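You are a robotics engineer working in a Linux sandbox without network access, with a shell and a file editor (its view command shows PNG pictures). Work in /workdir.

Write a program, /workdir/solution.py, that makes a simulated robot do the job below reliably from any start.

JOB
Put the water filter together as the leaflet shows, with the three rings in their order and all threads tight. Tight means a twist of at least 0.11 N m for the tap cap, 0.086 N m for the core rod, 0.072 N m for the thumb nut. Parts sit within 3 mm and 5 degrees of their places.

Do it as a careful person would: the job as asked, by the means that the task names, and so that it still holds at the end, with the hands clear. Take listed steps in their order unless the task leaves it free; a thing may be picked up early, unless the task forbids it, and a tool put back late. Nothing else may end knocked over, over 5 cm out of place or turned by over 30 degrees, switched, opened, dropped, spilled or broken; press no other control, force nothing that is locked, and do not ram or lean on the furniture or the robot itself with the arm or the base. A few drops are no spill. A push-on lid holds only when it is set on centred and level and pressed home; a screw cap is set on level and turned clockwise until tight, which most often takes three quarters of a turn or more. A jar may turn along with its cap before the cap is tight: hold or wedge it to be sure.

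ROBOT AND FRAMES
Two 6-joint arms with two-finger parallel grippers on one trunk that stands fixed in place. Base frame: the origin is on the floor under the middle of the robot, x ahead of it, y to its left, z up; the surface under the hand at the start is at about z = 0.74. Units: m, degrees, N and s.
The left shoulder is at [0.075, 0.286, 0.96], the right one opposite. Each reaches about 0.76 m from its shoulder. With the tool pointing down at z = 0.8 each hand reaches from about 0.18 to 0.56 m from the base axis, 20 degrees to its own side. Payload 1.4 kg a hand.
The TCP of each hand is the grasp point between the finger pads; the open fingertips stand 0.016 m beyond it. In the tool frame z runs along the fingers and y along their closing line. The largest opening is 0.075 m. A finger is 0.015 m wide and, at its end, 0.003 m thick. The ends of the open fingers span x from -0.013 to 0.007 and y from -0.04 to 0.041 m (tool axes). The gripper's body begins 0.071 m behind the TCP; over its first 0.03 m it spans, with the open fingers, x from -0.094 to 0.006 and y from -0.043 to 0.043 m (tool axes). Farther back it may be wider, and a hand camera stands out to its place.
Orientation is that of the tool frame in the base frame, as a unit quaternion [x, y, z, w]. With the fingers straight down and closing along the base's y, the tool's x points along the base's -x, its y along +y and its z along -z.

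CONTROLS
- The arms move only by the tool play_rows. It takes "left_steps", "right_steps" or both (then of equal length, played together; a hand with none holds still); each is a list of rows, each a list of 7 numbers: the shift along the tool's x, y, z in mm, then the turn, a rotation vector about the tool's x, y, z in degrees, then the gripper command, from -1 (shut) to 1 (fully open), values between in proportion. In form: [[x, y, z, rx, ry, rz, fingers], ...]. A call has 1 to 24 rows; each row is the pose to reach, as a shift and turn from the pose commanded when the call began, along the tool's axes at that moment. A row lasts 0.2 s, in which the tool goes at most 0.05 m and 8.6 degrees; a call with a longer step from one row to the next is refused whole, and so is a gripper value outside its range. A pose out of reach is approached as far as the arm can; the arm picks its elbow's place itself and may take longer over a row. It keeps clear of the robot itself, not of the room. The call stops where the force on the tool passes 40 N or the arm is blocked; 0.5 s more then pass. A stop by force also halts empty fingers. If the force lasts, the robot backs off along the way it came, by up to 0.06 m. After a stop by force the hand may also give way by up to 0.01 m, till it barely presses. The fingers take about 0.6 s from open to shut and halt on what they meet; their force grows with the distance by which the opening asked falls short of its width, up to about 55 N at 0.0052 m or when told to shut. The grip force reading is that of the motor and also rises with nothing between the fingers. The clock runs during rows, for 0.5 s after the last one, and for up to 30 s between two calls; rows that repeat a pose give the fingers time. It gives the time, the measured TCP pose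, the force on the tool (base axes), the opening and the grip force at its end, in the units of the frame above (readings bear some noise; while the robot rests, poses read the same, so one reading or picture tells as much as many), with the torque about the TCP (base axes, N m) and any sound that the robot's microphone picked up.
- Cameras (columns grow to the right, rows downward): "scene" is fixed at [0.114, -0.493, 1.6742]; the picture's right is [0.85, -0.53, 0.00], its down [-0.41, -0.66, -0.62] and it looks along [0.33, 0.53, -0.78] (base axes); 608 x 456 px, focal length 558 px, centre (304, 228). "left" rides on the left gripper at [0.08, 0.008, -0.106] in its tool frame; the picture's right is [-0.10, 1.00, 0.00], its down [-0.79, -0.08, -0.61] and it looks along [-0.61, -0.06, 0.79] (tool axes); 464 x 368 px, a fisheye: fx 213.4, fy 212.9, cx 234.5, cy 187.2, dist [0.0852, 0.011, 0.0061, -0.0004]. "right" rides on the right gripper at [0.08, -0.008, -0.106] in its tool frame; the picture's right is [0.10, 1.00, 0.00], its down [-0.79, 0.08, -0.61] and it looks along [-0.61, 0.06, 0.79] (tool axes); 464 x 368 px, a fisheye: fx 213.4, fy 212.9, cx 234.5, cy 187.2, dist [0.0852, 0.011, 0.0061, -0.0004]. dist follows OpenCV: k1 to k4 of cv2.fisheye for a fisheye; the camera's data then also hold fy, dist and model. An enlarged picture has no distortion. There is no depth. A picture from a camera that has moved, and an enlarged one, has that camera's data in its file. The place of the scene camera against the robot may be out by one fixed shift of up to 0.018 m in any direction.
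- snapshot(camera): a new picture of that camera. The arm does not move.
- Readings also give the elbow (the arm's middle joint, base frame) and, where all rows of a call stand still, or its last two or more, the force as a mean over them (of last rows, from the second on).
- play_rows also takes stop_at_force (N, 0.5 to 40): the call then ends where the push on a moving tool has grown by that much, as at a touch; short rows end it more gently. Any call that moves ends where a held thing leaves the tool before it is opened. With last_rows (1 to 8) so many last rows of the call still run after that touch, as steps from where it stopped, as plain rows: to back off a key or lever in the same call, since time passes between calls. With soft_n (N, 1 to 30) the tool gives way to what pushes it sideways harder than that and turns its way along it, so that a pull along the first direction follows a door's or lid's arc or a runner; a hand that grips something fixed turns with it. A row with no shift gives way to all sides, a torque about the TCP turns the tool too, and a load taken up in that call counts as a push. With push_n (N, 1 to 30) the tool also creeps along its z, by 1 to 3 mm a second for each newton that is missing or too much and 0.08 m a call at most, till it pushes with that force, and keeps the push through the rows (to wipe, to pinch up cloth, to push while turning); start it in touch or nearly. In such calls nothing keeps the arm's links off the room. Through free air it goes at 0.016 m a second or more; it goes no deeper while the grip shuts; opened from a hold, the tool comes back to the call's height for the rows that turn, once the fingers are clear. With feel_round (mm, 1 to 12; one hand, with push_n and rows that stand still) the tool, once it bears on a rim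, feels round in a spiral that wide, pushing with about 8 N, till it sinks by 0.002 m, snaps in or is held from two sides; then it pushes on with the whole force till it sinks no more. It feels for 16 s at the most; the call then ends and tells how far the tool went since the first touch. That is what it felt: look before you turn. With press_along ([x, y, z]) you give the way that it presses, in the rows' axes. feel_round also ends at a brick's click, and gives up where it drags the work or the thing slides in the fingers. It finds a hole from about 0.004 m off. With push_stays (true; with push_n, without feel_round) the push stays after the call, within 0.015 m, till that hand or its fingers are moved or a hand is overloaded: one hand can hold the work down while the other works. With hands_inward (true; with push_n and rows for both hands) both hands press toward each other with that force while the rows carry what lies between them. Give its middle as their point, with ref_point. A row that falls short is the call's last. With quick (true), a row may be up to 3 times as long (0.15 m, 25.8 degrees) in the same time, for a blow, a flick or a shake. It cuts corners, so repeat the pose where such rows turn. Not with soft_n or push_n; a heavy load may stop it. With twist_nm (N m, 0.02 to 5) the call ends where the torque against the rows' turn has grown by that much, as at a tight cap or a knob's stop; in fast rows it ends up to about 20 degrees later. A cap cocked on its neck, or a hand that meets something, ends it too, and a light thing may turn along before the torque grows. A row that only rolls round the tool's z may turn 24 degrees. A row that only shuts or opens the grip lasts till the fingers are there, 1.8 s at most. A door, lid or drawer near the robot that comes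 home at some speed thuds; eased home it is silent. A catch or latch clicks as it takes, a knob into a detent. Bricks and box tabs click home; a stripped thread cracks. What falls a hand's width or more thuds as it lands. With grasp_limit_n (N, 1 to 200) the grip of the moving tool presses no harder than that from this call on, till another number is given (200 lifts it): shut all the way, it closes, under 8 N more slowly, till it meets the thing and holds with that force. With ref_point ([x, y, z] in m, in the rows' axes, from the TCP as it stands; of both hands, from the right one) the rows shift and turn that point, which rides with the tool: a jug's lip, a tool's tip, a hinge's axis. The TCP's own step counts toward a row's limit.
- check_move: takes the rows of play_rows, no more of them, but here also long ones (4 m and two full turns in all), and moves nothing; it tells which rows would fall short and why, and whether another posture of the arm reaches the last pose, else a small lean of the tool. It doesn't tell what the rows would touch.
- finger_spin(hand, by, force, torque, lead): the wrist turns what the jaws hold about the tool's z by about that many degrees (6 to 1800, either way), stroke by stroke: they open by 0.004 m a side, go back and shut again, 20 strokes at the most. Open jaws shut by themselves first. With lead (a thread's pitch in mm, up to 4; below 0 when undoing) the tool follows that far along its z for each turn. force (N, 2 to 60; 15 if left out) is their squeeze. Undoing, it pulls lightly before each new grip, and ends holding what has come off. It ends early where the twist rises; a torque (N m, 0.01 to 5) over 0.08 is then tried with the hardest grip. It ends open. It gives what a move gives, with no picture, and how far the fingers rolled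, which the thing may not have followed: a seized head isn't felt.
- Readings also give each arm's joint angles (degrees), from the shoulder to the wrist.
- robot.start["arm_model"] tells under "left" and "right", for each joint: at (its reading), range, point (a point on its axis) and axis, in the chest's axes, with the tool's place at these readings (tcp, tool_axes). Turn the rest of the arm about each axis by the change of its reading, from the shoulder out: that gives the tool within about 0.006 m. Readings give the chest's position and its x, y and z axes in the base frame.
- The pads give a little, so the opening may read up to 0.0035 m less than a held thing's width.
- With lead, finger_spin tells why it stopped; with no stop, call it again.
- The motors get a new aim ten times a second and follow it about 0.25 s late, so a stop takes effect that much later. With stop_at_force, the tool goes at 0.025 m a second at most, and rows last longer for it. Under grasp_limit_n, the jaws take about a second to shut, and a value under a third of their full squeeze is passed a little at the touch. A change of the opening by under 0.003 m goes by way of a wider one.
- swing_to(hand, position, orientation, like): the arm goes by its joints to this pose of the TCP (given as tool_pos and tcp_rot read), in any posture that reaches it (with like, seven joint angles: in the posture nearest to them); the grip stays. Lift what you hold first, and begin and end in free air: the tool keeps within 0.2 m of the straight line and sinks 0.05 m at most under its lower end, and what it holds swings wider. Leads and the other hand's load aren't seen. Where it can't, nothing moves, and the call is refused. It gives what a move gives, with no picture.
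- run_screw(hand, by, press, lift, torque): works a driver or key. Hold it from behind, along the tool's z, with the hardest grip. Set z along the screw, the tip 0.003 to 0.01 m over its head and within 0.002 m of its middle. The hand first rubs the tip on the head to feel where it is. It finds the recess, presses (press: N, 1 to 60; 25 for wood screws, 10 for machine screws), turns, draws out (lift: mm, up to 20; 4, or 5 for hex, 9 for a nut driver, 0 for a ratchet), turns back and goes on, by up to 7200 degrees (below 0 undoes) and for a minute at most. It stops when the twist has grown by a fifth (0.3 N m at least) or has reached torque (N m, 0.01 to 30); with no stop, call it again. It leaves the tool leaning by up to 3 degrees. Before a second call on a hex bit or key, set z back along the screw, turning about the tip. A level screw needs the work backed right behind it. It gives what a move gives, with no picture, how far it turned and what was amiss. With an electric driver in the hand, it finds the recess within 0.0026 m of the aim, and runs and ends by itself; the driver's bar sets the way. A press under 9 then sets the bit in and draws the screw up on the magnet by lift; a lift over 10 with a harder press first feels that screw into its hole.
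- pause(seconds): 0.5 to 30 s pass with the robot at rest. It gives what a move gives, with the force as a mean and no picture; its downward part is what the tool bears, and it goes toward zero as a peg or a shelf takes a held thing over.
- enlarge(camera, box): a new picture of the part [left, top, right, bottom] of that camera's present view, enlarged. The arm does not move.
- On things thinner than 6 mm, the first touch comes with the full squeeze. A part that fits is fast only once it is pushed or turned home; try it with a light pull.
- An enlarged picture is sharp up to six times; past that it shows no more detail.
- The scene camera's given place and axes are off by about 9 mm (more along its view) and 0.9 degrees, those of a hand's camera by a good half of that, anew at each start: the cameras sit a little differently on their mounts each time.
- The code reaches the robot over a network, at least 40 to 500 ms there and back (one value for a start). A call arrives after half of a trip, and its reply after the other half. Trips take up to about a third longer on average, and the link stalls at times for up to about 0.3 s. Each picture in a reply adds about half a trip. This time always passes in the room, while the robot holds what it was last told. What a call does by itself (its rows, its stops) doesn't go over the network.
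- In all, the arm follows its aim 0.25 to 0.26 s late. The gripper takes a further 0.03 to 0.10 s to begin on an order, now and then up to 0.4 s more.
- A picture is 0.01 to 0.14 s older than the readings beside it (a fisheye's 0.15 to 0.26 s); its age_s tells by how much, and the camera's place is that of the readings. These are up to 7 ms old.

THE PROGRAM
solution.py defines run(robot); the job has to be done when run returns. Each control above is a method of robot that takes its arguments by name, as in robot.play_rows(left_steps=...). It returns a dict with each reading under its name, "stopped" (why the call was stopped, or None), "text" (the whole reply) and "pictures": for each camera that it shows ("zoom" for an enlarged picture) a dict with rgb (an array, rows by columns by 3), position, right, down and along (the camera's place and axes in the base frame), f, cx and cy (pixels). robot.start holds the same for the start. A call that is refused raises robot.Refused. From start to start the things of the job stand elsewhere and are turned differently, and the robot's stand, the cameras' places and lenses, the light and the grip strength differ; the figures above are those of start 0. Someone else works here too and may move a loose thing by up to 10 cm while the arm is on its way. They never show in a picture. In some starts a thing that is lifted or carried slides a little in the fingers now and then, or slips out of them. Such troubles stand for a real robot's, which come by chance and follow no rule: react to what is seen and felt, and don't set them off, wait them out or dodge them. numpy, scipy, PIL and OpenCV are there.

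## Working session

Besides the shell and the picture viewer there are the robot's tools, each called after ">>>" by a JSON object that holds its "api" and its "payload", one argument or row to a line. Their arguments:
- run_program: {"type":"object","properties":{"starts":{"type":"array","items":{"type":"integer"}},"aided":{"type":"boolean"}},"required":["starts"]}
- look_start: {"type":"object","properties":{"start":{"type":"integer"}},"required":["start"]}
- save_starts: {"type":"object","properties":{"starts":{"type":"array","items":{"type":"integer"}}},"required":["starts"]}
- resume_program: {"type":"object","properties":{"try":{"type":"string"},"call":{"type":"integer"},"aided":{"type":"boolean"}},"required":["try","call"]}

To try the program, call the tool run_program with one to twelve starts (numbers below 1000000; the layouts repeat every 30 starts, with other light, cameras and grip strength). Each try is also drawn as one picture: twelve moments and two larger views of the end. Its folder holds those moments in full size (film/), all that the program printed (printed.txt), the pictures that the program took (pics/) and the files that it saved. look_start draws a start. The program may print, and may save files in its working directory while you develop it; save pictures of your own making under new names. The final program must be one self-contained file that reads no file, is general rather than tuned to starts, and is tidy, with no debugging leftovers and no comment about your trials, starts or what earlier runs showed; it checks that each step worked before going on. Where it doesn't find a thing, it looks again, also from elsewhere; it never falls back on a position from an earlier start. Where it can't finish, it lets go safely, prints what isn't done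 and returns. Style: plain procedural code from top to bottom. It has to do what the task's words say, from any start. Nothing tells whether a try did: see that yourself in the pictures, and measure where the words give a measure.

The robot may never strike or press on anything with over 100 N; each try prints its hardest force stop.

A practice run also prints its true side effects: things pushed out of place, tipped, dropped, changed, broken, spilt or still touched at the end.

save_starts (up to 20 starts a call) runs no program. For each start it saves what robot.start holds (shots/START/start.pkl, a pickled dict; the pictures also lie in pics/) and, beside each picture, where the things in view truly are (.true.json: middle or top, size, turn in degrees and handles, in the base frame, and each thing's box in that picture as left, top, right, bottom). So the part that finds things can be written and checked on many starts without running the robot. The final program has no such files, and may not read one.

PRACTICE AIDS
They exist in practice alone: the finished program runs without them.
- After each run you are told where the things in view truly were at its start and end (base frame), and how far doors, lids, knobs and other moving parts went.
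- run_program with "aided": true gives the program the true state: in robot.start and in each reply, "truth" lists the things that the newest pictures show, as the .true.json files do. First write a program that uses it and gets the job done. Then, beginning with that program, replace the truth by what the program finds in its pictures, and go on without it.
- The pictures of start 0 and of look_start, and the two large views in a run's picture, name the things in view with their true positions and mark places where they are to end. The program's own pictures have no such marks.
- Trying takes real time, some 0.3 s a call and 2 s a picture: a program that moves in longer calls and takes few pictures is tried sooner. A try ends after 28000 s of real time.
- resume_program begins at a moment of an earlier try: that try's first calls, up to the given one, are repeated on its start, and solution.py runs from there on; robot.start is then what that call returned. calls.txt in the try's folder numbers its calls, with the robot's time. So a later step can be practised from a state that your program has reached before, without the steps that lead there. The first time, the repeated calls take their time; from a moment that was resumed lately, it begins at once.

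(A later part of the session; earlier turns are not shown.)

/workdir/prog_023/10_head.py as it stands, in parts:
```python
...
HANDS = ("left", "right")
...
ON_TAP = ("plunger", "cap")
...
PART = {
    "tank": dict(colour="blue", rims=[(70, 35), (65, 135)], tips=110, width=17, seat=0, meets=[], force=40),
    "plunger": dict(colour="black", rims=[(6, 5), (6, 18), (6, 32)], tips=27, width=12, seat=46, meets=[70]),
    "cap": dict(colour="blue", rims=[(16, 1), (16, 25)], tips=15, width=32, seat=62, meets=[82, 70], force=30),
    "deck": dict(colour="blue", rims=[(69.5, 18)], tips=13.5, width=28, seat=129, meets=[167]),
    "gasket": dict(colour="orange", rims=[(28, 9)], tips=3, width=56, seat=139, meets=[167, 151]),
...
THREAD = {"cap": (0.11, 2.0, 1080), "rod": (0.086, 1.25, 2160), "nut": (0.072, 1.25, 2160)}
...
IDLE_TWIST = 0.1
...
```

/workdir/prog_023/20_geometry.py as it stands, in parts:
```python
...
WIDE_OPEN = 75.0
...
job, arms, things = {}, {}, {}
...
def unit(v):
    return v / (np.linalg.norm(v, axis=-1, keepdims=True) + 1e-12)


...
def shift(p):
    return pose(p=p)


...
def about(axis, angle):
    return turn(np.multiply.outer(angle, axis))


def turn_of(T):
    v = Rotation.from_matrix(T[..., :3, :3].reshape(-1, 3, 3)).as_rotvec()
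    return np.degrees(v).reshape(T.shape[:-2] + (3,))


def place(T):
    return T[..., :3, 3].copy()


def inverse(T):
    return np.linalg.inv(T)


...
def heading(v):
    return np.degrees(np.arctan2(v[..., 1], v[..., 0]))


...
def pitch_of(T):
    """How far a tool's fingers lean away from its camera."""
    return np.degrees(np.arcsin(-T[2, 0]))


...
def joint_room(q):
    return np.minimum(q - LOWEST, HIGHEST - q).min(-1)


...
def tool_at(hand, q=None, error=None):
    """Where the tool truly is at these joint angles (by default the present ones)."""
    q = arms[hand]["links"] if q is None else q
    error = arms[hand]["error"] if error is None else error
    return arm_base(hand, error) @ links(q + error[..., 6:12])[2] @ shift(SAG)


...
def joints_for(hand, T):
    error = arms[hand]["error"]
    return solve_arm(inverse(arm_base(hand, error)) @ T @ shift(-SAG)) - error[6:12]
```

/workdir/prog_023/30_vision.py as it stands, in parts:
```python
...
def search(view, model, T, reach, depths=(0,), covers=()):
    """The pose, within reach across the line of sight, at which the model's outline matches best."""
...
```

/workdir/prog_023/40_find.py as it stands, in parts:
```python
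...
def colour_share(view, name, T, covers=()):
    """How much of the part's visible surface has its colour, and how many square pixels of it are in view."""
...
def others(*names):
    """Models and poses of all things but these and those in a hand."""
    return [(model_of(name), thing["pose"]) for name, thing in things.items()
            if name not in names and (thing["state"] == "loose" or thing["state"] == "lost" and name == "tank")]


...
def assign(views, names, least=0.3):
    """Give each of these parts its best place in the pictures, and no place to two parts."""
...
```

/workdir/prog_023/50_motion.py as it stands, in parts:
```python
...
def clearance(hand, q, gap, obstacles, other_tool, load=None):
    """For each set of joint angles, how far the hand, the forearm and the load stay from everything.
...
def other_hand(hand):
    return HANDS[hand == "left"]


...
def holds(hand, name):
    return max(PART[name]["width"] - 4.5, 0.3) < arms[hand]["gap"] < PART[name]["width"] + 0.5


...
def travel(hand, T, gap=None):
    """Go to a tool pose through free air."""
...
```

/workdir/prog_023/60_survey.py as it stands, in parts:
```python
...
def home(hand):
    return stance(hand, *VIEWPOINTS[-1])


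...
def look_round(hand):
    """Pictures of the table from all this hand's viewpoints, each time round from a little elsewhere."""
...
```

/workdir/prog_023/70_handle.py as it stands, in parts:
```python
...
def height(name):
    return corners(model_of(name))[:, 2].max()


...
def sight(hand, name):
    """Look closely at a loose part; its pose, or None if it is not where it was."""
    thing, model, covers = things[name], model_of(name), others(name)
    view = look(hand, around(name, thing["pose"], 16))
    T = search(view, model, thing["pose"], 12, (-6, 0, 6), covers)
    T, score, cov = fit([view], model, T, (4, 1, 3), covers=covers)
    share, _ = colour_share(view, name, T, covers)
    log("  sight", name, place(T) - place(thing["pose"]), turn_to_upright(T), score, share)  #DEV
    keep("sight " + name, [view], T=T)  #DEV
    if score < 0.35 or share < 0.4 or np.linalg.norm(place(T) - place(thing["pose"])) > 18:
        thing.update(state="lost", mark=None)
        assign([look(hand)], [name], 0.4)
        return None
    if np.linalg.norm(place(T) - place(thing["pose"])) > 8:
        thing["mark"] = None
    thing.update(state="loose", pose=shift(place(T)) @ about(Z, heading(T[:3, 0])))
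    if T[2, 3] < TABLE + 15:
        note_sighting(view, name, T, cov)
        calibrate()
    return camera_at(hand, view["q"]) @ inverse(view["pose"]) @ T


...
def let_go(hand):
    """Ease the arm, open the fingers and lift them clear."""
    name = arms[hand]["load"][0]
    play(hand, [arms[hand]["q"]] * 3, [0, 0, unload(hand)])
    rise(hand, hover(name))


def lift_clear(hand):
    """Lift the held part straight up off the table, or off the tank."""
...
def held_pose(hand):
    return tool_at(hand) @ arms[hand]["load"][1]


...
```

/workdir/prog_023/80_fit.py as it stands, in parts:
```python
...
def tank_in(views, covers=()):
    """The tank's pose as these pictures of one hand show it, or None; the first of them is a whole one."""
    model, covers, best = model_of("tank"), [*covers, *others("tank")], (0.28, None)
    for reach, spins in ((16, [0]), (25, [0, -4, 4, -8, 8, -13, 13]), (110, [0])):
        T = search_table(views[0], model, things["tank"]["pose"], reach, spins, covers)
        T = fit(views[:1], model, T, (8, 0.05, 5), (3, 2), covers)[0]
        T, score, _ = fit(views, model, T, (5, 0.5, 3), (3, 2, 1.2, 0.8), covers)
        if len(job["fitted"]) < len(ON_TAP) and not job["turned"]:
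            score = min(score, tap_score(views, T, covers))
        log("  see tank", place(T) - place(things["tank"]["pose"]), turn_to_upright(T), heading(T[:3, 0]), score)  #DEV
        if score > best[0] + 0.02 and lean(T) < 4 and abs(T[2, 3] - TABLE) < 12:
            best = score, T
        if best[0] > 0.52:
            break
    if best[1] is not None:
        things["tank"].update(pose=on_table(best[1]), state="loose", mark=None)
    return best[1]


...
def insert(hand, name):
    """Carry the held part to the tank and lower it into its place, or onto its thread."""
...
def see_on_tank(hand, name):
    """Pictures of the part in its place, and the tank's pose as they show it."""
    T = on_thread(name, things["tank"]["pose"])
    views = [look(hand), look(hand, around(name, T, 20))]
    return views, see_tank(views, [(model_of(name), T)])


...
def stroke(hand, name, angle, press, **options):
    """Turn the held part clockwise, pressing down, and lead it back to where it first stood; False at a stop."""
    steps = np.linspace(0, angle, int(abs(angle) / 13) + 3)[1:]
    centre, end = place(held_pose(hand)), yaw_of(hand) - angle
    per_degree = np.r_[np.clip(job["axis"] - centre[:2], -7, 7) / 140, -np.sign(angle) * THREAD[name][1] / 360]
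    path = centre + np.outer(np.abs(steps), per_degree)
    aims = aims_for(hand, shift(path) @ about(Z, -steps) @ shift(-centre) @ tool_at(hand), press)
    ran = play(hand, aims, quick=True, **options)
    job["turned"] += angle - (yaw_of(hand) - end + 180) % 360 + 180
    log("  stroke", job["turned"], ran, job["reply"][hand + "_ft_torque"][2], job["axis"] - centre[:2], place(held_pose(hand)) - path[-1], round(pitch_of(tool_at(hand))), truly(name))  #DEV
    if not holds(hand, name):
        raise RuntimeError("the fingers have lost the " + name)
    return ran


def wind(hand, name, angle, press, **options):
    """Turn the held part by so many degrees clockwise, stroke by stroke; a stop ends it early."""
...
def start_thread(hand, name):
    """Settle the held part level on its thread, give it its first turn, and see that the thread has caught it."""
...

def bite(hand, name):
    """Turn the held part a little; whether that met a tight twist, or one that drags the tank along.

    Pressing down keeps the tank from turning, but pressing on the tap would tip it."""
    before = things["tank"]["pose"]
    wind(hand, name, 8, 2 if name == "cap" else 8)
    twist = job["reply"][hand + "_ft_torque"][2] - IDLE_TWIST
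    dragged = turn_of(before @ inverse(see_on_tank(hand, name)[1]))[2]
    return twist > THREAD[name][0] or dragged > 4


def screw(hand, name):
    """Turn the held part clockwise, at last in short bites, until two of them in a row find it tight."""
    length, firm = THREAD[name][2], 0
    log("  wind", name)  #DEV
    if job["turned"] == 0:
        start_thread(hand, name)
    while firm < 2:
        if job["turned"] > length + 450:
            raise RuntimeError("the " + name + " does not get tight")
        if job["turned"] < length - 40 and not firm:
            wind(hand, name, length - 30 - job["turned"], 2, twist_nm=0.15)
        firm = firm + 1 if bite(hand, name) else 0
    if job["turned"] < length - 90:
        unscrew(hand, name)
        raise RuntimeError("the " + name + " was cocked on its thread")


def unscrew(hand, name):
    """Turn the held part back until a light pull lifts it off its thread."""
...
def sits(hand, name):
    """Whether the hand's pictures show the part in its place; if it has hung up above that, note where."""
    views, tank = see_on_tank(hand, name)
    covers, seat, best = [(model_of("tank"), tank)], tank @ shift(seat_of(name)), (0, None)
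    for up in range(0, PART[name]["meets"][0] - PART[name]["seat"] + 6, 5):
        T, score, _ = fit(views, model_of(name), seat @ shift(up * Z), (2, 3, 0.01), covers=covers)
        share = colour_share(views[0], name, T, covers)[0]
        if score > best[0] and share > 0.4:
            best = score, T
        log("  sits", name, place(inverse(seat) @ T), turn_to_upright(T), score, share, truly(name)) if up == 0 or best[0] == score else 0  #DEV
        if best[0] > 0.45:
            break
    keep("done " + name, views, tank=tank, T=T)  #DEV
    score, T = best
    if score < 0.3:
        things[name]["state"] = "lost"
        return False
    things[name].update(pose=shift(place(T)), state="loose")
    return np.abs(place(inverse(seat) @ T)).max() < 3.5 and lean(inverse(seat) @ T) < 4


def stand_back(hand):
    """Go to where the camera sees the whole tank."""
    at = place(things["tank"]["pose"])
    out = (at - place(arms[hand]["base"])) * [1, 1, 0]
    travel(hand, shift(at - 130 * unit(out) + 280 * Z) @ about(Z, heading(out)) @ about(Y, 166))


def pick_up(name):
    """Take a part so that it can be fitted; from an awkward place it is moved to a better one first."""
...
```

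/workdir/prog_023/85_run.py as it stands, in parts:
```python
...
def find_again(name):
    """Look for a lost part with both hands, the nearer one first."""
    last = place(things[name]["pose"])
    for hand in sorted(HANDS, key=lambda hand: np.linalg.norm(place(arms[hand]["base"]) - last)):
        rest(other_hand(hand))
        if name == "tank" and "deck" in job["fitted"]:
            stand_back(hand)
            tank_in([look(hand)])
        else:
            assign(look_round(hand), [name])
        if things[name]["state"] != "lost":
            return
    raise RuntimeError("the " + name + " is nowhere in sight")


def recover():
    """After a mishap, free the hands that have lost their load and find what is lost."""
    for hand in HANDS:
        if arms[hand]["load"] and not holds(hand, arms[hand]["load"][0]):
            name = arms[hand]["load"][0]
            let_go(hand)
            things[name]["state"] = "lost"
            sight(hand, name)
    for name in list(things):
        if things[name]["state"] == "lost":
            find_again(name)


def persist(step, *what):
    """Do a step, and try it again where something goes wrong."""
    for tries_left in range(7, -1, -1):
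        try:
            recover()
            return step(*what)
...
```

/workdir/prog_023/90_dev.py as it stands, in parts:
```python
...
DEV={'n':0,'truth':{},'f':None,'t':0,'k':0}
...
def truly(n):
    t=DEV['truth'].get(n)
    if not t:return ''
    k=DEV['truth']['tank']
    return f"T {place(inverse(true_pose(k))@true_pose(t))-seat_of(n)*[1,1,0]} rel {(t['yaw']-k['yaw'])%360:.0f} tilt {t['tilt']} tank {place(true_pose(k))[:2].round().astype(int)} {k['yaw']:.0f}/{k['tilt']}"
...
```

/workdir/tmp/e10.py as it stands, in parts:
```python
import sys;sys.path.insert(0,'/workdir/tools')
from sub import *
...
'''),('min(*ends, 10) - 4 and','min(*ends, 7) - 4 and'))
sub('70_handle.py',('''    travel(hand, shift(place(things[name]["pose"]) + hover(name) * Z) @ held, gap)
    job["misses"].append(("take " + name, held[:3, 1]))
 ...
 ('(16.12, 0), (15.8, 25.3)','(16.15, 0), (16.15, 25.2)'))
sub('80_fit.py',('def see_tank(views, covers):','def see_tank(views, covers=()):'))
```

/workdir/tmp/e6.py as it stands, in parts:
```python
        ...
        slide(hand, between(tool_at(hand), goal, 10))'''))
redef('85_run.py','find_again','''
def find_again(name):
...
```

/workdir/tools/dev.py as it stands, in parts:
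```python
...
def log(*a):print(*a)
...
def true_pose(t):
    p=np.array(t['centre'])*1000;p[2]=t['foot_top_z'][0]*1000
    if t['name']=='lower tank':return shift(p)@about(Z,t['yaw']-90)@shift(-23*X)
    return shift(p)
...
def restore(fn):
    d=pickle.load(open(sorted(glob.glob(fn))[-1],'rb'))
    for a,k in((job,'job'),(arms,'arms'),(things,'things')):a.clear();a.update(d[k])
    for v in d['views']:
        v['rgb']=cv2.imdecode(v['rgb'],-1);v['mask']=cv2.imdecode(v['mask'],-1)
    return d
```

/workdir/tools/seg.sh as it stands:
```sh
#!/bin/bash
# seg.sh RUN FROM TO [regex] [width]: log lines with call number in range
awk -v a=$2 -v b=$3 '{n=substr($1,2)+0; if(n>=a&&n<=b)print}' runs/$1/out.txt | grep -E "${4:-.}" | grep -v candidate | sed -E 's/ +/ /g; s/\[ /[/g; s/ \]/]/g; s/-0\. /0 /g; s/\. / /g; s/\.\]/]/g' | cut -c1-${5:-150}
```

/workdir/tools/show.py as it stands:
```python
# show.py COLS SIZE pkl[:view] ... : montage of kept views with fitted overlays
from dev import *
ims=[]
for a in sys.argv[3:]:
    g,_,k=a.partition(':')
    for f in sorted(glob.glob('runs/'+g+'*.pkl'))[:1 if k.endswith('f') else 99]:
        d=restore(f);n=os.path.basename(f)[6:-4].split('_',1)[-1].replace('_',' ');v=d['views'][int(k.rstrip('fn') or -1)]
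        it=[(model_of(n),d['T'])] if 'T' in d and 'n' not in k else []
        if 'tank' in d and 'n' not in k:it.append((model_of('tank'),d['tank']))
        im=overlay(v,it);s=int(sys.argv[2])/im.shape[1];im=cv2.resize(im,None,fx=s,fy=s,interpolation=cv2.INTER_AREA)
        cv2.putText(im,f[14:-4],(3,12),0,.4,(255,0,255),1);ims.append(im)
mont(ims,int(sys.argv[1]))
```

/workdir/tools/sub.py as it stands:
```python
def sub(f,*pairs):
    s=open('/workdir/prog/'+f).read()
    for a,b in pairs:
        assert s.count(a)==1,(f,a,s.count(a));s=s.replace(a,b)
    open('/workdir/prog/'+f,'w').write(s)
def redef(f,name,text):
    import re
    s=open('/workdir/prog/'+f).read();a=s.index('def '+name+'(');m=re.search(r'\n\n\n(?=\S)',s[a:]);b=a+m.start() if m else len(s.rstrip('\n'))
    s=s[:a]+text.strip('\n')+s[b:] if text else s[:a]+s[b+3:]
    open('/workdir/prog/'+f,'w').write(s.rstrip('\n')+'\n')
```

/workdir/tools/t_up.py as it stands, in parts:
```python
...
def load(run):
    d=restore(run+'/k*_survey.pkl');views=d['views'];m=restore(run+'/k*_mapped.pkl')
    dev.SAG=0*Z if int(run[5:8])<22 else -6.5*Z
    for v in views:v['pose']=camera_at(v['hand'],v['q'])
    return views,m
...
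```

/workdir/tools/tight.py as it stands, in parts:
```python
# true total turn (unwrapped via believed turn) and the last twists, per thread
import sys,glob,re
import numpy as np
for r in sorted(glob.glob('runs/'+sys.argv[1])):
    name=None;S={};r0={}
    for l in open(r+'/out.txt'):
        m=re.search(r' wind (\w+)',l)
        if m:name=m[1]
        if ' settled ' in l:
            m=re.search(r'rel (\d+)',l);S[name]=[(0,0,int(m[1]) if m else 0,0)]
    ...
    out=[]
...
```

View /workdir/tmp/m.png

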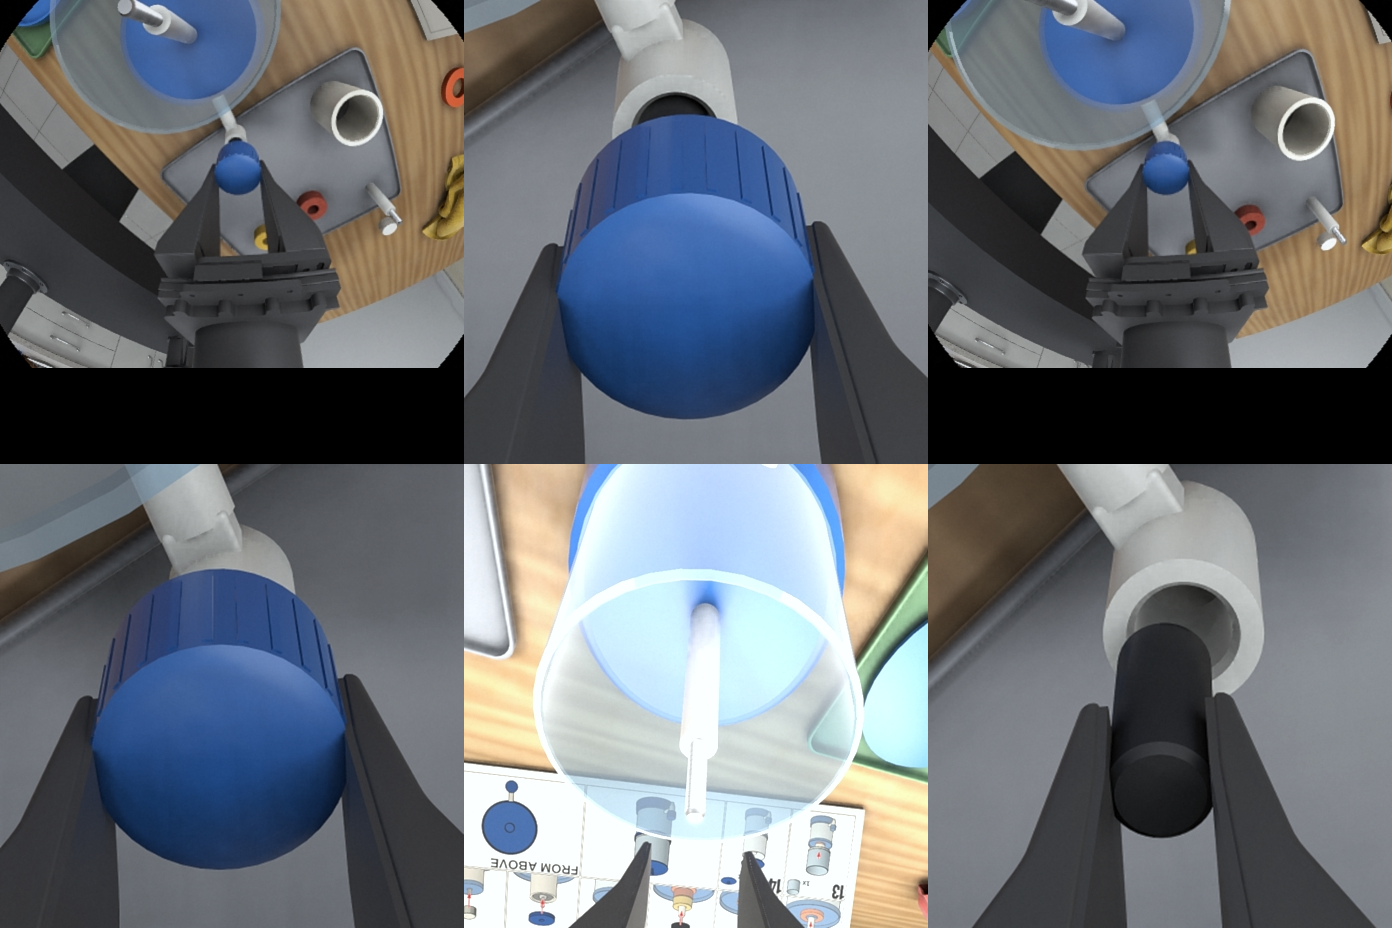

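```bash
cd /workdir && bash tools/seg.sh 023_start76 755 814 'TROUBLE|sight|sits|pressed|shut|see tank' 150 | cut -c1-150 | tail -22; echo; bash tools/seg.sh 023_start62 44 62 'TROUBLE|sight|grip|park|shut|creep' 170 | cut -c1-170|tail -12; echo; bash tools/seg.sh 023_start68 728 775 'TROUBLE|sight|grip|park|shut|##|cand' 170 | cut -c1-170; echo;  bash tools/seg.sh 023_start75 445 490 'TROUBLE|sight|grip|park|shut|##|cand' 170 | cut -c1-170; python tools/show.py 4 330 '023_start76/k07*_done_lid:0' '023_start76/k076*_done_lid:1' '023_start62/k004*_sight_red:n'
```

```text
[769 1238] see tank [0.8 -2.3 -3.3] [0.5 0.9] -42.57 0.5
[769 1238] sits lid [-4.4 -2.3 3.6] [-0.3 0] 0.6 1.0 T [1.9 -1.8 250] rel 254 tilt 0 tank [371 14] -13/0
[769 1238] TROUBLE the lid does not sit in its place
[772 1243] sight lid [-1.2 2.5 1.2] [-0.2 -0] 0.74 1.0
[775 1249] shut lid 25.0 20.9 T [1.9 -1.8 250] rel 254 tilt 0 tank [371 14] -13/0
[780 1252] see tank [-2 2 1.5] [-0.2 0.1] -42.03 0.55
[784 1257] see tank [-0.4 0.1 1.5] [-0.2 0.1] -41.89 0.54
[786 1262] pressed [0.1 1.4 249.6] T [-0.3 -1.3 250] rel 254 tilt 0 tank [371 14] -13/0
[791 1268] see tank [2.8 -1.6 -3.3] [0.5 0.9] -42.12 0.51
[791 1268] see tank [2.9 -1.6 -3.3] [0.5 0.9] -37.85 0.52
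[791 1268] see tank [2.8 -1.6 -3.3] [0.5 0.9] -42.5 0.51
[791 1268] sits lid [-4.7 -0.9 3.5] [-0.3 -0] 0.64 1.0 T [-0.3 -1.3 250] rel 254 tilt 0 tank [371 14] -13/0
[791 1268] TROUBLE the lid does not sit in its place
[794 1273] sight lid [-1.8 2.7 0.9] [-0.2 0.1] 0.76 1.0
[797 1279] shut lid 24.8 22.8 T [-0.3 -1.3 250] rel 254 tilt 0 tank [371 14] -13/0
[801 1282] see tank [-2.4 1.8 1.3] [-0.2 0.1] -42.07 0.56
[805 1286] see tank [0.6 0.2 1.6] [-0.2 0] -42.04 0.55
[808 1293] pressed [0.3 -0.7 249.6] T [0.9 -2 250] rel 253 tilt 0 tank [371 14] -13/0
[813 1298] see tank [1.5 -1.6 -1.9] [0.2 0.7] -41.96 0.5
[813 1298] see tank [1.6 -1.4 -2.3] [0.3 0.8] -42.26 0.5
[813 1298] see tank [1.6 -1.3 -2.4] [0.4 0.8] -42.14 0.5
[813 1298] sits lid [-3.3 -1.8 2.3] [-0.2 0.1] 0.68 1.0 T [0.9 -2 250] rel 253 tilt 0 tank [371 14] -13/0

[49 65] grip cap 3.83 right 51 pitch, yaw, side, ahead 35 0 1 1.45
[49 65] grip red ring 2.17 left 55 pitch, yaw, side, ahead 41 -40 1 1.67
[49 65] grip nut 3.88 left 49 pitch, yaw, side, ahead 35 20 1 1.59
[49 65] grip red ring 2.43 right 55 pitch, yaw, side, ahead 28 -40 1 2.24
[49 65] park red ring right [390 -380 740]
[52 70] sight red ring [1.5 4.7 1.1] [0 0.1] 0.59 0.94
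[53 71] creep [-1.4 -5.7 15.5] [-1.5 -0.2 0.6]
[54 72] creep [-1.5 -0.2 20.7] [0.4 -0.3 2.6]
[55 74] shut red ring 42.2 20.8 T [139.7 126.1 4] rel 185 tilt 0 tank [507 63] -92/0
[58 78] creep [-2.6 0.9 8.3] [-1.1 0.1 -0.5]
[62 82] sight red ring [0.7 -0.2 1.5] [-0.3 0] 0.55 0.98
[62 82] tank grip 3.94 left 34 21 -60

[728 867] grip lid 4.22 left 45 pitch, yaw, side, ahead 35 -20 1 1.84
[731 871] sight lid [-0.6 -0.3 0.4] [-0.1 -0.1] 0.73 0.99
[734 875] shut lid 25.0 20.6 T [-219.1 2.8 4] rel 293 tilt 0 tank [428 -38] -24/0
[736 879] ## play_rows ['stopped in row 8 (left hand): the held thing left the tool; the commanded pose is now the measured one']
[736 879] TROUBLE the fingers have lost the lid
[740 881] sight lid [12 4.5 0.8] [-0.6 2.1] 0.2 0.03
[758 895] grip lid 4.22 left 45 pitch, yaw, side, ahead 35 -20 1 1.84
[762 900] sight lid [-1 0.2 -0.4] [-0.2 0] 0.73 0.99
[765 906] shut lid 24.7 20.7 T [-216.2 -3.6 4] rel 286 tilt 0 tank [428 -38] -24/0

[446 504] sight yellow ring [1.3 1 0.8] [-0.1 -0.4] 0.7 0.98
[451 510] shut yellow ring 42.1 23.7 T [424.3 110.6 0] rel 256 tilt 0 tank [377 -84] -11/0
[453 512] ## play_rows ['stopped in row 3 (right hand): the held thing left the tool; the commanded pose is now the measured one']
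[453 512] TROUBLE the fingers have lost the yellow ring
[456 515] sight yellow ring [11 3.5 4.1] [0.4 -0.1] 0.03 0.04
[458 515] grip yellow ring 4.38 right 63 pitch, yaw, side, ahead 21 -30 1 2.0
[461 518] sight yellow ring [2.4 -1.4 0.3] [-0.1 -0.6] 0.68 0.97
[466 523] shut yellow ring 42.6 23.3 T [422.5 109.2 0] rel 258 tilt 0 tank [377 -84] -11/0
[487 542] grip black ring 4.38 right 63 pitch, yaw, side, ahead 21 0 1 2.0
[489 547] sight black ring [0.2 0 -0] [0 0.2] 0.66 1.0
```

View /workdir/tmp/m.png

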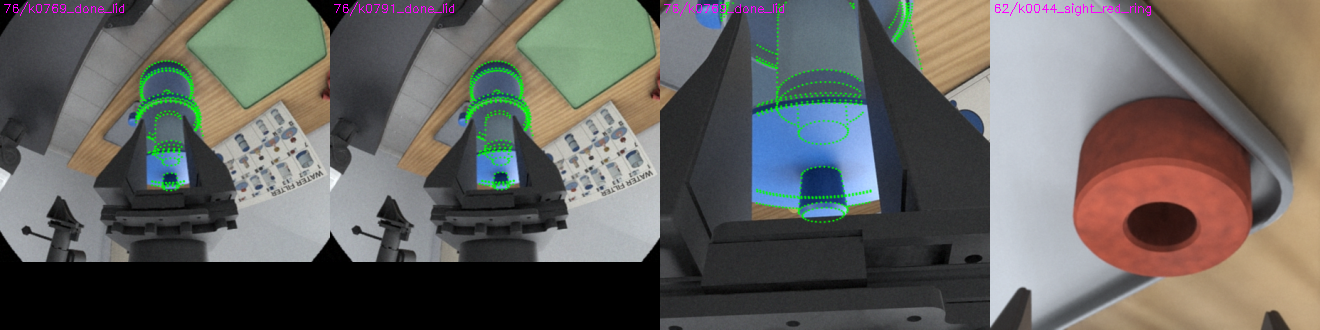

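```bash
cd /workdir && cat > tools/final.py <<'E'
# true final offsets from the axis (mean of tank/deck/nut), heights and tilts
from dev import *
import collections,re
D=collections.defaultdict(list)
for r in sorted(sum([glob.glob('runs/'+a) for a in sys.argv[1:]],[])):
    fs=sorted(glob.glob(r+'/k*_done_lid.pkl'))
    if not fs:continue
    t=pickle.load(open(fs[-1],'rb'))['truth'];ax=(place(true_pose(t['tank']))+place(true_pose(t['nut'])))/2
    for n in ('deck','gasket','sleeve','plate','upper tank','lid'):D[n].append((np.linalg.norm((place(true_pose(t[n]))-ax)[:2]),place(true_pose(t[n]))[2]-740-PART[n]['seat'],t[n]['tilt']))
    for l in open(r+'/out.txt'):
        m=re.search(r'DONE (.* ring|plunger) T \[(.*?)\].*tilt (\d+)',l)
        if m:v=np.array(m[2].split(),float);D[m[1]].append((np.hypot(*v[:2]),v[2]-PART[m[1]]['seat'],int(m[3])))
np.set_printoptions(precision=1)
for n,A in D.items():A=np.array(A);print(n,len(A),'mean %.1f'%A[:,0].mean(),np.sort(A[:,0])[-6:],'dz',A[:,1].min(),A[:,1].max(),'tilt',A[:,2].max())
E
python tools/final.py '021_*' '022_*' '023_*'; for r in runs/023_*; do echo -n "$(grep 'see tank' $r/out.txt | tail -1 | awk '{print $(NF-1)}')/$(grep 'DONE lid' $r/out.txt | awk '{print $NF-90}') "; done; echo; grep -E 'see tank|DONE' runs/023_start76/out.txt | awk '/DONE/{print "\n"$4; next} {h=int($(NF-1)); if (h-l>5||l-h>5) printf "%s:%s(%s) ", $1,h,$NF; l=h}' | cut -c1-400
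```

```text
deck 27 mean 0.9 [1.3 1.3 1.4 1.4 1.5 1.7] dz 0.0 0.0 tilt 0.0
gasket 27 mean 1.4 [1.9 2.  2.  2.1 2.3 2.5] dz 0.0 0.0 tilt 0.0
sleeve 27 mean 1.3 [1.6 1.6 1.7 1.8 2.1 2.2] dz 0.0 0.0 tilt 0.0
plate 27 mean 0.9 [1.2 1.2 1.2 1.3 1.4 1.4] dz 0.0 0.0 tilt 0.0
upper tank 27 mean 1.1 [1.5 1.5 1.8 1.8 2.  2.1] dz 0.0 0.0 tilt 0.0
lid 27 mean 1.6 [2.2 2.2 2.3 2.4 2.6 2.6] dz 0.0 0.0 tilt 0.0
plunger 27 mean 0.6 [0.8 0.9 0.9 0.9 1.  1.5] dz 0.0 0.0 tilt 0.0
red ring 27 mean 0.7 [1.  1.3 1.4 1.4 1.5 1.5] dz 0.0 0.0 tilt 0.0
yellow ring 27 mean 0.7 [1.  1.1 1.1 1.1 1.3 1.5] dz 0.0 0.0 tilt 0.0
black ring 27 mean 0.7 [0.9 1.  1.1 1.1 1.2 1.3] dz 0.0 0.0 tilt 0.0
-100.15/-100 -142.16/-116 -112.2/-111 -118.01/-101 -113.89/-114 -107.38/-108 -50.61/-108 -106.91/-107 -106.86/-107 -92.37/-102 -42.14/-103 -26.85/-102 
[87:-100(0.61) 
plunger
[137:-85(0.48) [137:-100(0.49) 
cap

deck

gasket

rod

red

yellow

black

sleeve

plate
[571:-96(0.64) [576:-103(0.61) [700:-74(0.6) [710:-63(0.61) [718:-53(0.58) 
nut
[734:-44(0.6) 
upper
[769:-33(0.5) [769:-42(0.5) 
lid
```

```bash
cd /workdir && grep -B60 "DONE rod" runs/023_start62/out.txt | grep -E "stroke|see tank|shut" | tail -16 | cut -c1-170; echo; python - <<'E'
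import glob,re
for r in sorted(glob.glob('runs/02[23]_*')):
    name=None;S={}
    for l in open(r+'/out.txt'):
        m=re.search(r' wind (\w+)',l)
        if m:name=m[1]
        m=re.search(r'stroke (\S+) (True|False) (\S+) .* (-?\d+)/\d+$',l)
        if m and float(m[1])>{'cap':1080}.get(name,2160)-45:S.setdefault(name,[]).append((float(m[3]),int(m[4])))
    print(r[-2:],' | '.join(' '.join(f"{100*t:.0f}"+'*'*(k>0 and A[k-1][1]-h>2) for k,(t,h) in enumerate(A)) for n,A in S.items()))
E
```

```text
[435 552]   shut rod 14.8 42.1 T [ -0.4  -0.  151. ] rel 237 tilt 0 tank [441  69] -20/0
[436 556]   stroke 2129.17 True 0.09 [0.2 0.7] [-2.   0.8 -1.6] 41 T [ -0.4  -0.  151. ] rel 172 tilt 0 tank [441  69] -20/0
[437 556]   stroke 2136.81 True 0.06 [ 2.2 -0.4] [-0.6  0.7 -0.9] 41 T [ -0.4  -0.  151. ] rel 164 tilt 0 tank [441  69] -20/0
[439 556]   see tank [ 0.8  0.1 -0.7] [ 0. -0.] -106.15 0.61
[440 558]   stroke 2144.62 True 0.0 [ 2.7 -1.3] [-0.9  0.7  0.1] 41 T [ -0.1  -0.9 151. ] rel 157 tilt 0 tank [442  69] -20/0
[442 558]   see tank [-0.5  1.2 -0.4] [ 0.1 -0. ] -107.14 0.62
[443 559]   stroke 2152.11 True 0.04 [ 3.1 -2.3] [-0.6  0.2 -0.4] 41 T [ -0.4  -0.  151. ] rel 149 tilt 0 tank [442  69] -20/0
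[445 559]   see tank [-0.5  0.7 -0.6] [0.1 0.2] -109.85 0.62
[446 560]   stroke 2159.91 True 0.02 [ 3. -3.] [-1.1  0.4  0.2] 40 T [ -1.3  -0.3 151. ] rel 141 tilt 0 tank [442  69] -20/0
[449 560]   see tank [-0.8  0.3 -0.3] [-0.1  0.3] -109.62 0.63
[450 562]   stroke 2167.31 True 0.05 [ 3.5 -3.7] [-1.4  0.9 -0.1] 40 T [ -1.7   0.6 151. ] rel 134 tilt 0 tank [441  70] -20/0
[453 562]   see tank [-1.4  0.5 -0.5] [-0.3  0.6] -110.18 0.63
[454 563]   stroke 2174.59 True 0.09 [ 4.5 -4.8] [-3.8  2.7 -0.5] 40 T [ -0.3   0.2 151. ] rel 133 tilt 0 tank [437  75] -25/0
[457 563]   see tank [-2.   4.2 -0.8] [0.  0.3] -115.49 0.62
[458 565]   stroke 2181.76 True 0.21 [ 7.6 -7.8] [-3.3  1.4 -0. ] 39 T [ -0.3   0.2 151. ] rel 127 tilt 0 tank [437  75] -25/0
[461 565]   see tank [-1.5  1.5 -1.1] [-0.   0.2] -115.21 0.66

30 10 13 14 16 20 28 42* | 10 8 4 12 10 15 20 29 | 10 10 7 6 10 21 31
32 9 4 5 13 24 25 | 5 4 7 11 14 19 30
34 11 0 17 18 23 23 | 11 5 10 8 15 21 38 | 7 14 6 10 8 12 29 21
36 14 11 8 20 19 24 26* | 1 4 1 4 13 16 29 45 | 6 4 5 6 10 13 22 32
37 10 11 7 23 25 | 5 8 7 10 17 23 25 | 8 4 4 9 12 25 36
41 
42 7 10 22 22 | 5 10 7 10 18 26 30
43 11 9 14 17 21 29* 20* | 9 9 7 4 15 26 28 | 7 12 8 13 14 26
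44 6 9 10 23 26 | 7 4 3 5 10 23 31 | 2 6 7 8 15 29 29
45 6 7 11 22 24
47 8 2 5 13 22 27 | 7 7 3 6 9 20 26 | 4 7 5 9 13 22 33
48 0 6 4 21 25 38 | 9 5 7 8 15 20 32 | 7 6 10 10 12 24 36
61 12 16 18 24 30 | 6 7 6 7 16 23 29 | 9 3 7 11 12 17 29 40
62 4 4 8 17 19 24 38* | 9 6 0 4 2 5 9* 21 | 7 7 5 10 13 25 30
63 11 15 16 21 19 33 23* | 9 9 7 6 13 26 25 | 7 10 6 6 13 24 22
65 7 8 13 22 25 | 11 6 12 6 13 22 36 | 10 6 3 11 6 20 21
68 5 8 19 23 19 40 34* | 5 4 7 12 17 20 32 | 6 8 7 4 15 24 32
69 6 14 20 22 31 | 6 13 10 10 15 18 31 31 | 5 11 11 10 9 18 35
70 13 15 17 21 25 43* | 6 2 4 7 17 24 32 | 8 7 6 7 16 23 32
71 8 10 7 18 17 24 38* | 5 8 5 3 6 19 32 | 8 5 11 12 21 25
72 7 10 9 21 22 45 | 8 6 5 4 2 24 35 | 7 8 11 7 11 23 32
75 11 8 11 10 5 10 6 19 15 29 25 | 10 4 6 8 11 26 34 | 10 8 9 11 11 23 29
76 12 15 20 17 22 50 | 6 5 5 5 11 18 36 36 | 7 7 9 6 11 27 28
79 5 14 17 24 27 | 9 5 3 7 18 20 29 | 10 2 7 10 8 20 22
```

```bash
cd /workdir && cat > tools/margins.py <<'E'
import glob,re,sys,collections
D=collections.defaultdict(list)
for r in sorted(sum([glob.glob('runs/'+a) for a in sys.argv[1:]],[])):
    t=r.split('start')[1];got=set();L=list(open(r+'/out.txt'))
    for i,l in enumerate(L):
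        n=l[1:].split(' ')[0]
        m=re.search(r'sight ([a-z ]+) \[.*\] (\S+) (\S+)$',l)
        if m and float(m[2])>.25:D['sight score'].append((float(m[2]),t,n,m[1]));D['sight share'].append((float(m[3]),t,n,m[1]))
        m=re.search(r'line up ([a-z ]+) in hand.* (\S+)$',l)
        if m:D['in hand'].append((float(m[2]),t,n,m[1]))
        m=re.search(r'sits ([a-z ]+) \[[^T]*\] (\S+) (\S+) (T|$)',l)
        if m and ' sits ' not in L[i+1]:D['sits score'].append((float(m[2]),t,n,m[1]));D['sits share'].append((float(m[3]),t,n,m[1]));D['sits off'].append((-max(abs(float(x)) for x in re.findall(r'\[([^\]]*)\]',l)[1].split()),t,n,m[1]))
        m=re.search(r'candidate ([a-z ]+) (\S+) \[.*\]\s*$',l)
        if m and m[1] not in got:got.add(m[1]);D['cand'].append((float(m[2]),t,n,m[1]))
        if 'see tank' in l and 'see tank' not in L[i+1]:D['tank'].append((max(float(x.split()[-1]) for x in L[i-2:i+1] if 'see tank' in x),t,n,''))
for k,A in D.items():print(k,len(A),'; '.join(' '.join(map(str,a)) for a in sorted(A)[:12]))
E
python tools/margins.py '02[23]_*'; head -c 600 runs/023_start62/calls.txt; echo; grep -E "^\[(5[0-3]) " runs/023_start79/out.txt | cut -c1-150
```

```text
cand 336 0.23 44 38 plunger; 0.29 30 43 gasket; 0.31 70 41 upper tank; 0.33 63 44 gasket; 0.34 48 38 sleeve; 0.37 62 41 upper tank; 0.37 63 44 black ring; 0.37 63 44 yellow ring; 0.37 68 41 upper tank; 0.38 69 41 tank; 0.38 79 37 sleeve; 0.39 61 37 upper tank
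sight score 362 0.32 41 64 tank; 0.42 71 271 rod; 0.42 72 467 black ring; 0.43 79 439 rod; 0.44 42 265 rod; 0.44 62 523 black ring; 0.44 63 279 rod; 0.46 41 81 tank; 0.46 43 275 rod; 0.46 68 253 rod; 0.47 36 316 rod; 0.47 48 276 rod
sight share 362 0.11 63 48 tank; 0.52 30 61 gasket; 0.54 48 485 sleeve; 0.55 79 681 sleeve; 0.56 30 100 tank; 0.57 30 89 tank; 0.59 45 45 tank; 0.6 45 56 tank; 0.61 34 55 tank; 0.61 63 70 tank; 0.64 34 44 tank; 0.64 69 74 tank
in hand 737 0.24 30 662 nut; 0.37 47 106 cap; 0.4 47 102 cap; 0.43 36 85 plunger; 0.45 44 154 cap; 0.46 72 90 cap; 0.46 75 709 upper tank; 0.47 36 159 cap; 0.47 47 610 nut; 0.49 47 115 cap; 0.49 47 98 cap; 0.49 62 309 rod
tank 2182 0.12 79 228 ; 0.19 79 177 ; 0.24 79 111 ; 0.24 79 135 ; 0.24 79 263 ; 0.28 79 203 ; 0.36 79 172 ; 0.37 79 197 ; 0.37 79 288 ; 0.38 47 175 ; 0.38 47 234 ; 0.38 47 247 
sits score 218 0.05 41 105 plunger; 0.08 41 108 plunger; 0.36 61 741 lid; 0.47 48 729 lid; 0.49 62 491 red ring; 0.51 30 537 red ring; 0.53 63 452 red ring; 0.53 79 78 plunger; 0.54 48 701 upper tank; 0.55 47 527 black ring; 0.55 72 489 black ring; 0.56 43 473 black ring
sits share 218 0.0 41 105 plunger; 0.0 41 108 plunger; 0.4 75 561 plate; 0.72 62 794 lid; 0.74 75 75 plunger; 0.75 63 814 lid; 0.76 36 313 gasket; 0.76 75 284 gasket; 0.77 75 565 plate; 0.77 79 436 gasket; 0.78 32 259 gasket; 0.8 62 274 gasket
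sits off 218 -4.7 76 791 lid; -4.4 76 769 lid; -3.3 76 813 lid; -3.2 43 721 lid; -3.0 72 540 plate; -2.9 75 284 gasket; -2.7 37 713 lid; -2.7 48 729 lid; -2.5 34 748 lid; -2.5 63 814 lid; -2.4 62 794 lid; -2.3 47 548 sleeve
1 1.8 s play_rows
2 3.7 s play_rows
3 3.8 s enlarge
4 3.8 s enlarge
5 4.0 s snapshot
6 5.3 s play_rows
7 5.4 s snapshot
8 5.5 s snapshot
9 5.5 s enlarge
10 7.5 s play_rows
11 7.6 s snapshot
12 7.6 s enlarge
13 9.4 s play_rows
14 9.4 s snapshot
15 9.5 s snapshot
16 9.6 s enlarge
17 11.8 s play_rows
18 11.8 s snapshot
19 11.9 s enlarge
20 13.9 s play_rows
21 13.9 s snapshot
22 14.0 s enlarge
23 16.2 s play_rows
24 16.3 s enlarge
25 16.4 s snapshot
26 17.8 s play_rows
27 17.8 s snapshot
28 18.0 s enlarge
29 19.9 s play_rows
30 20.1 s snapshot
31 20.2 s snapshot
32 20.2 s enlarge
33 22.0 s play_ro
[50 86]   see tank [-0.8  2.2  0.3] [-0.1  0.4] -100.76 0.62
[50 86]   grip plunger 3.54 left 31 pitch, yaw, side, ahead -5 -110 1 1.37
[52 90]    tight way -inf [40.  13.6]
[52 90] TROUBLE the hand has no clear way
[52 90]   grip plunger 2.95 left 23 pitch, yaw, side, ahead -5 -120 1 1.37
[53 92]    tight way -12.04 [40.  10.8]
```

```bash
cd /workdir && cat > tmp/e.py <<'E'
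import sys;sys.path.insert(0,'/workdir/tools')
from sub import *
sub('80_fit.py',('''if len(job["fitted"]) < len(ON_TAP) and not job["turned"]:''','''if not job["fitted"]:'''),
('''things["tank"]["pose"], reach, spins, covers)''','''things["tank"]["pose"], reach, [0] if "cap" in job["fitted"] else spins, covers)'''),
('''    per_degree = np.r_[np.clip(job["axis"] - centre[:2], -7, 7) / 140, -np.sign(angle) * THREAD[name][1] / 360]
    path = centre + np.outer(np.abs(steps), per_degree)
''','''    back = np.clip(job["axis"] - centre[:2], -7, 7) * max(abs(angle), 60) / 140
    path = centre + np.outer(steps / angle, [*back, -angle * THREAD[name][1] / 360])
'''),
('''round(pitch_of(tool_at(hand))), truly(name))  #DEV''','''round(pitch_of(tool_at(hand))), "ax", np.cross(place(tool_at(hand)) - place(held_pose(hand)), job["reply"][hand + "_wrist_force"])[2] / 1000, truly(name))  #DEV'''))
redef('80_fit.py','bite','''
def bite(hand, name):
    """Turn the held part a little; the twist that this met, as a multiple of a tight one.

    Pressing down keeps the tank from turning, but pressing on the tap would tip it. A twist that drags the tank
    along counts as twice a tight one."""
    before = things["tank"]["pose"]
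    wind(hand, name, 8, 2 if name == "cap" else 8)
    twist = job["reply"][hand + "_ft_torque"][2] - IDLE_TWIST
    dragged = turn_of(before @ inverse(see_on_tank(hand, name)[1]))[2]
    return 2 if dragged > 4 else twist / THREAD[name][0]
''')
redef('80_fit.py','screw','''
def screw(hand, name):
    """Turn the held part clockwise, at last in short bites, until two or three of them in a row find it tight."""
    length, firm = THREAD[name][2], []
    log("  wind", name)  #DEV
    if job["turned"] == 0:
        start_thread(hand, name)
    while len(firm) < 2 or len(firm) == 2 and firm[-1] < 1.7:
        if job["turned"] > length + 450:
            raise RuntimeError("the " + name + " does not get tight")
        if job["turned"] < length - 40 and not firm:
            wind(hand, name, length - 30 - job["turned"], 2, twist_nm=0.15)
        tightness = bite(hand, name)
        firm = firm + [tightness] if tightness > 1 else []
    if job["turned"] < length - 90:
        unscrew(hand, name)
        raise RuntimeError("the " + name + " was cocked on its thread")
''')
redef('80_fit.py','stand_back','''
def stand_back(hand):
    """Go to where the camera sees the whole tank."""
    at = place(things["tank"]["pose"]) + max(height("tank") + 70, 280) * Z
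    out = (at - place(arms[hand]["base"])) * [1, 1, 0]
    T = shift(at - 110 * unit(out)) @ about(Z, heading(out)) @ about(Y, 154)
    travel(hand, T, None if arms[hand]["load"] else WIDE_OPEN)
''')
sub('70_handle.py',('''    share, _ = colour_share(view, name, T, covers)
''','''    share = 1 if name == "tank" else colour_share(view, name, T, covers)[0]
'''))
redef('85_run.py','recover','''
def recover():
    """After a mishap, free the hands that have lost their load and find what is lost."""
    for hand in HANDS:
        if arms[hand]["load"] and not holds(hand, arms[hand]["load"][0]):
            name = arms[hand]["load"][0]
            let_go(hand)
            things[name]["state"] = "lost"
            sight(hand, name)
        elif arms[hand]["load"] and things["tank"]["state"] == "lost":
            if job["turned"]:
                let_go(hand)
            else:
                lift_clear(hand)
    for name in list(things):
        if things[name]["state"] == "lost":
            find_again(name)
''')
sub('85_run.py',('''assign(look_round(hand), [name])''','''assign(look_round(hand), [name], 0.25)'''))
E
python tmp/e.py; cat > tmp/a.py <<'E'
import sys;sys.path.insert(0,'tools')
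from dev import *
import dev
def tr(hand,T,g):
    q=joints_for(hand,T);print(hand[0],round(joint_room(q)),round(clearance(hand,q,75,others(),home(other_hand(hand)))),end=' | ')
dev.travel=tr
for r in sorted(glob.glob('runs/023_*')):
    for k in('carried','done_lid'):
        restore(r+f'/k*_{k}.pkl')
        for h in HANDS:stand_back(h)
    print(place(things['tank']['pose']))
E
python tmp/a.py; python tools/show.py 4 330 '023_start75/k0561_done_plate' '023_start75/k0284_done_gasket' '023_start61/k0741_done_lid' '023_start71/k0271_sight_rod'
```

```text
l 34 40 | r 29 40 | l 23 40 | r 18 40 | [378.75 -31.12 740.  ]
l 29 40 | r 25 40 | l 18 40 | r 12 40 | [443.49  73.65 740.  ]
l 29 40 | r 31 40 | l 17 40 | r 20 40 | [420.82  13.38 740.  ]
l 32 40 | r 31 40 | l 20 40 | r 21 40 | [386.19 -25.4  740.  ]
l 33 40 | r 30 40 | l 21 40 | r 19 40 | [419.73 -40.75 740.  ]
l 22 40 | r 29 40 | l 8 40 | r 18 40 | [ 378.97 -139.11  740.  ]
l 31 40 | r 28 40 | l 20 40 | r 18 40 | [387.84 -18.03 740.  ]
l 26 40 | r 26 40 | l 15 40 | r 15 40 | [391.92   9.19 740.  ]
l 29 40 | r 28 40 | l 18 40 | r 16 40 | [391.59   7.42 740.  ]
l 28 40 | r 28 40 | l 16 40 | r 18 40 | [377.76 -79.87 740.  ]
l 29 40 | r 28 40 | l 18 40 | r 17 40 | [377.92   7.19 740.  ]
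l 29 40 | r 27 40 | l 19 40 | r 16 40 | [385.28  61.84 740.  ]
```

View /workdir/tmp/m.png

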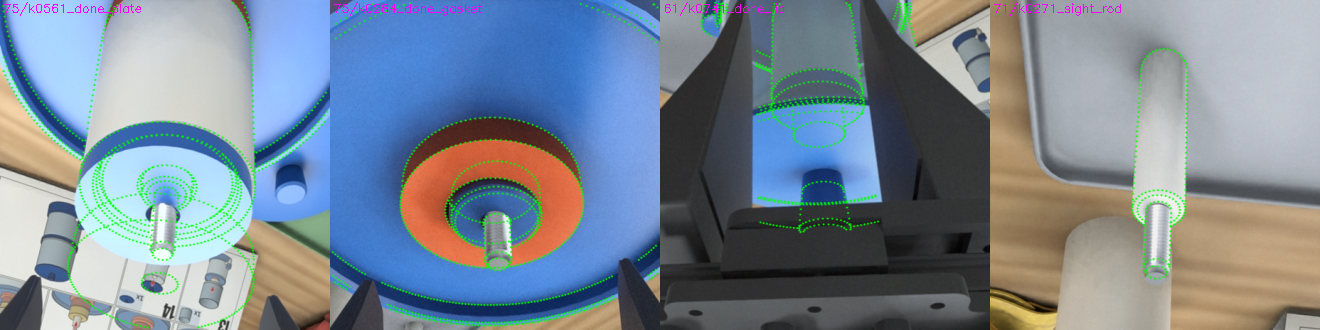

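```bash
cd /workdir && cat > tmp/e.py <<'E'
import sys;sys.path.insert(0,'/workdir/tools')
from sub import *
sub('80_fit.py',('if score > best[0] and share > 0.4:','if score > best[0] and score * share ** 0.5 > 0.25:'))
sub('70_handle.py',('if score < 0.35 or share < 0.4 or','if score < 0.35 or score * share ** 0.5 < 0.25 or'))
E
python tmp/e.py; python tools/build.py exp/full.py && timeout 280 python tools/mock.py 7 exp/full.py | tail -2
```

```text
1863 lines
[538 858] DONE upper tank 
[558 886] DONE lid 
```

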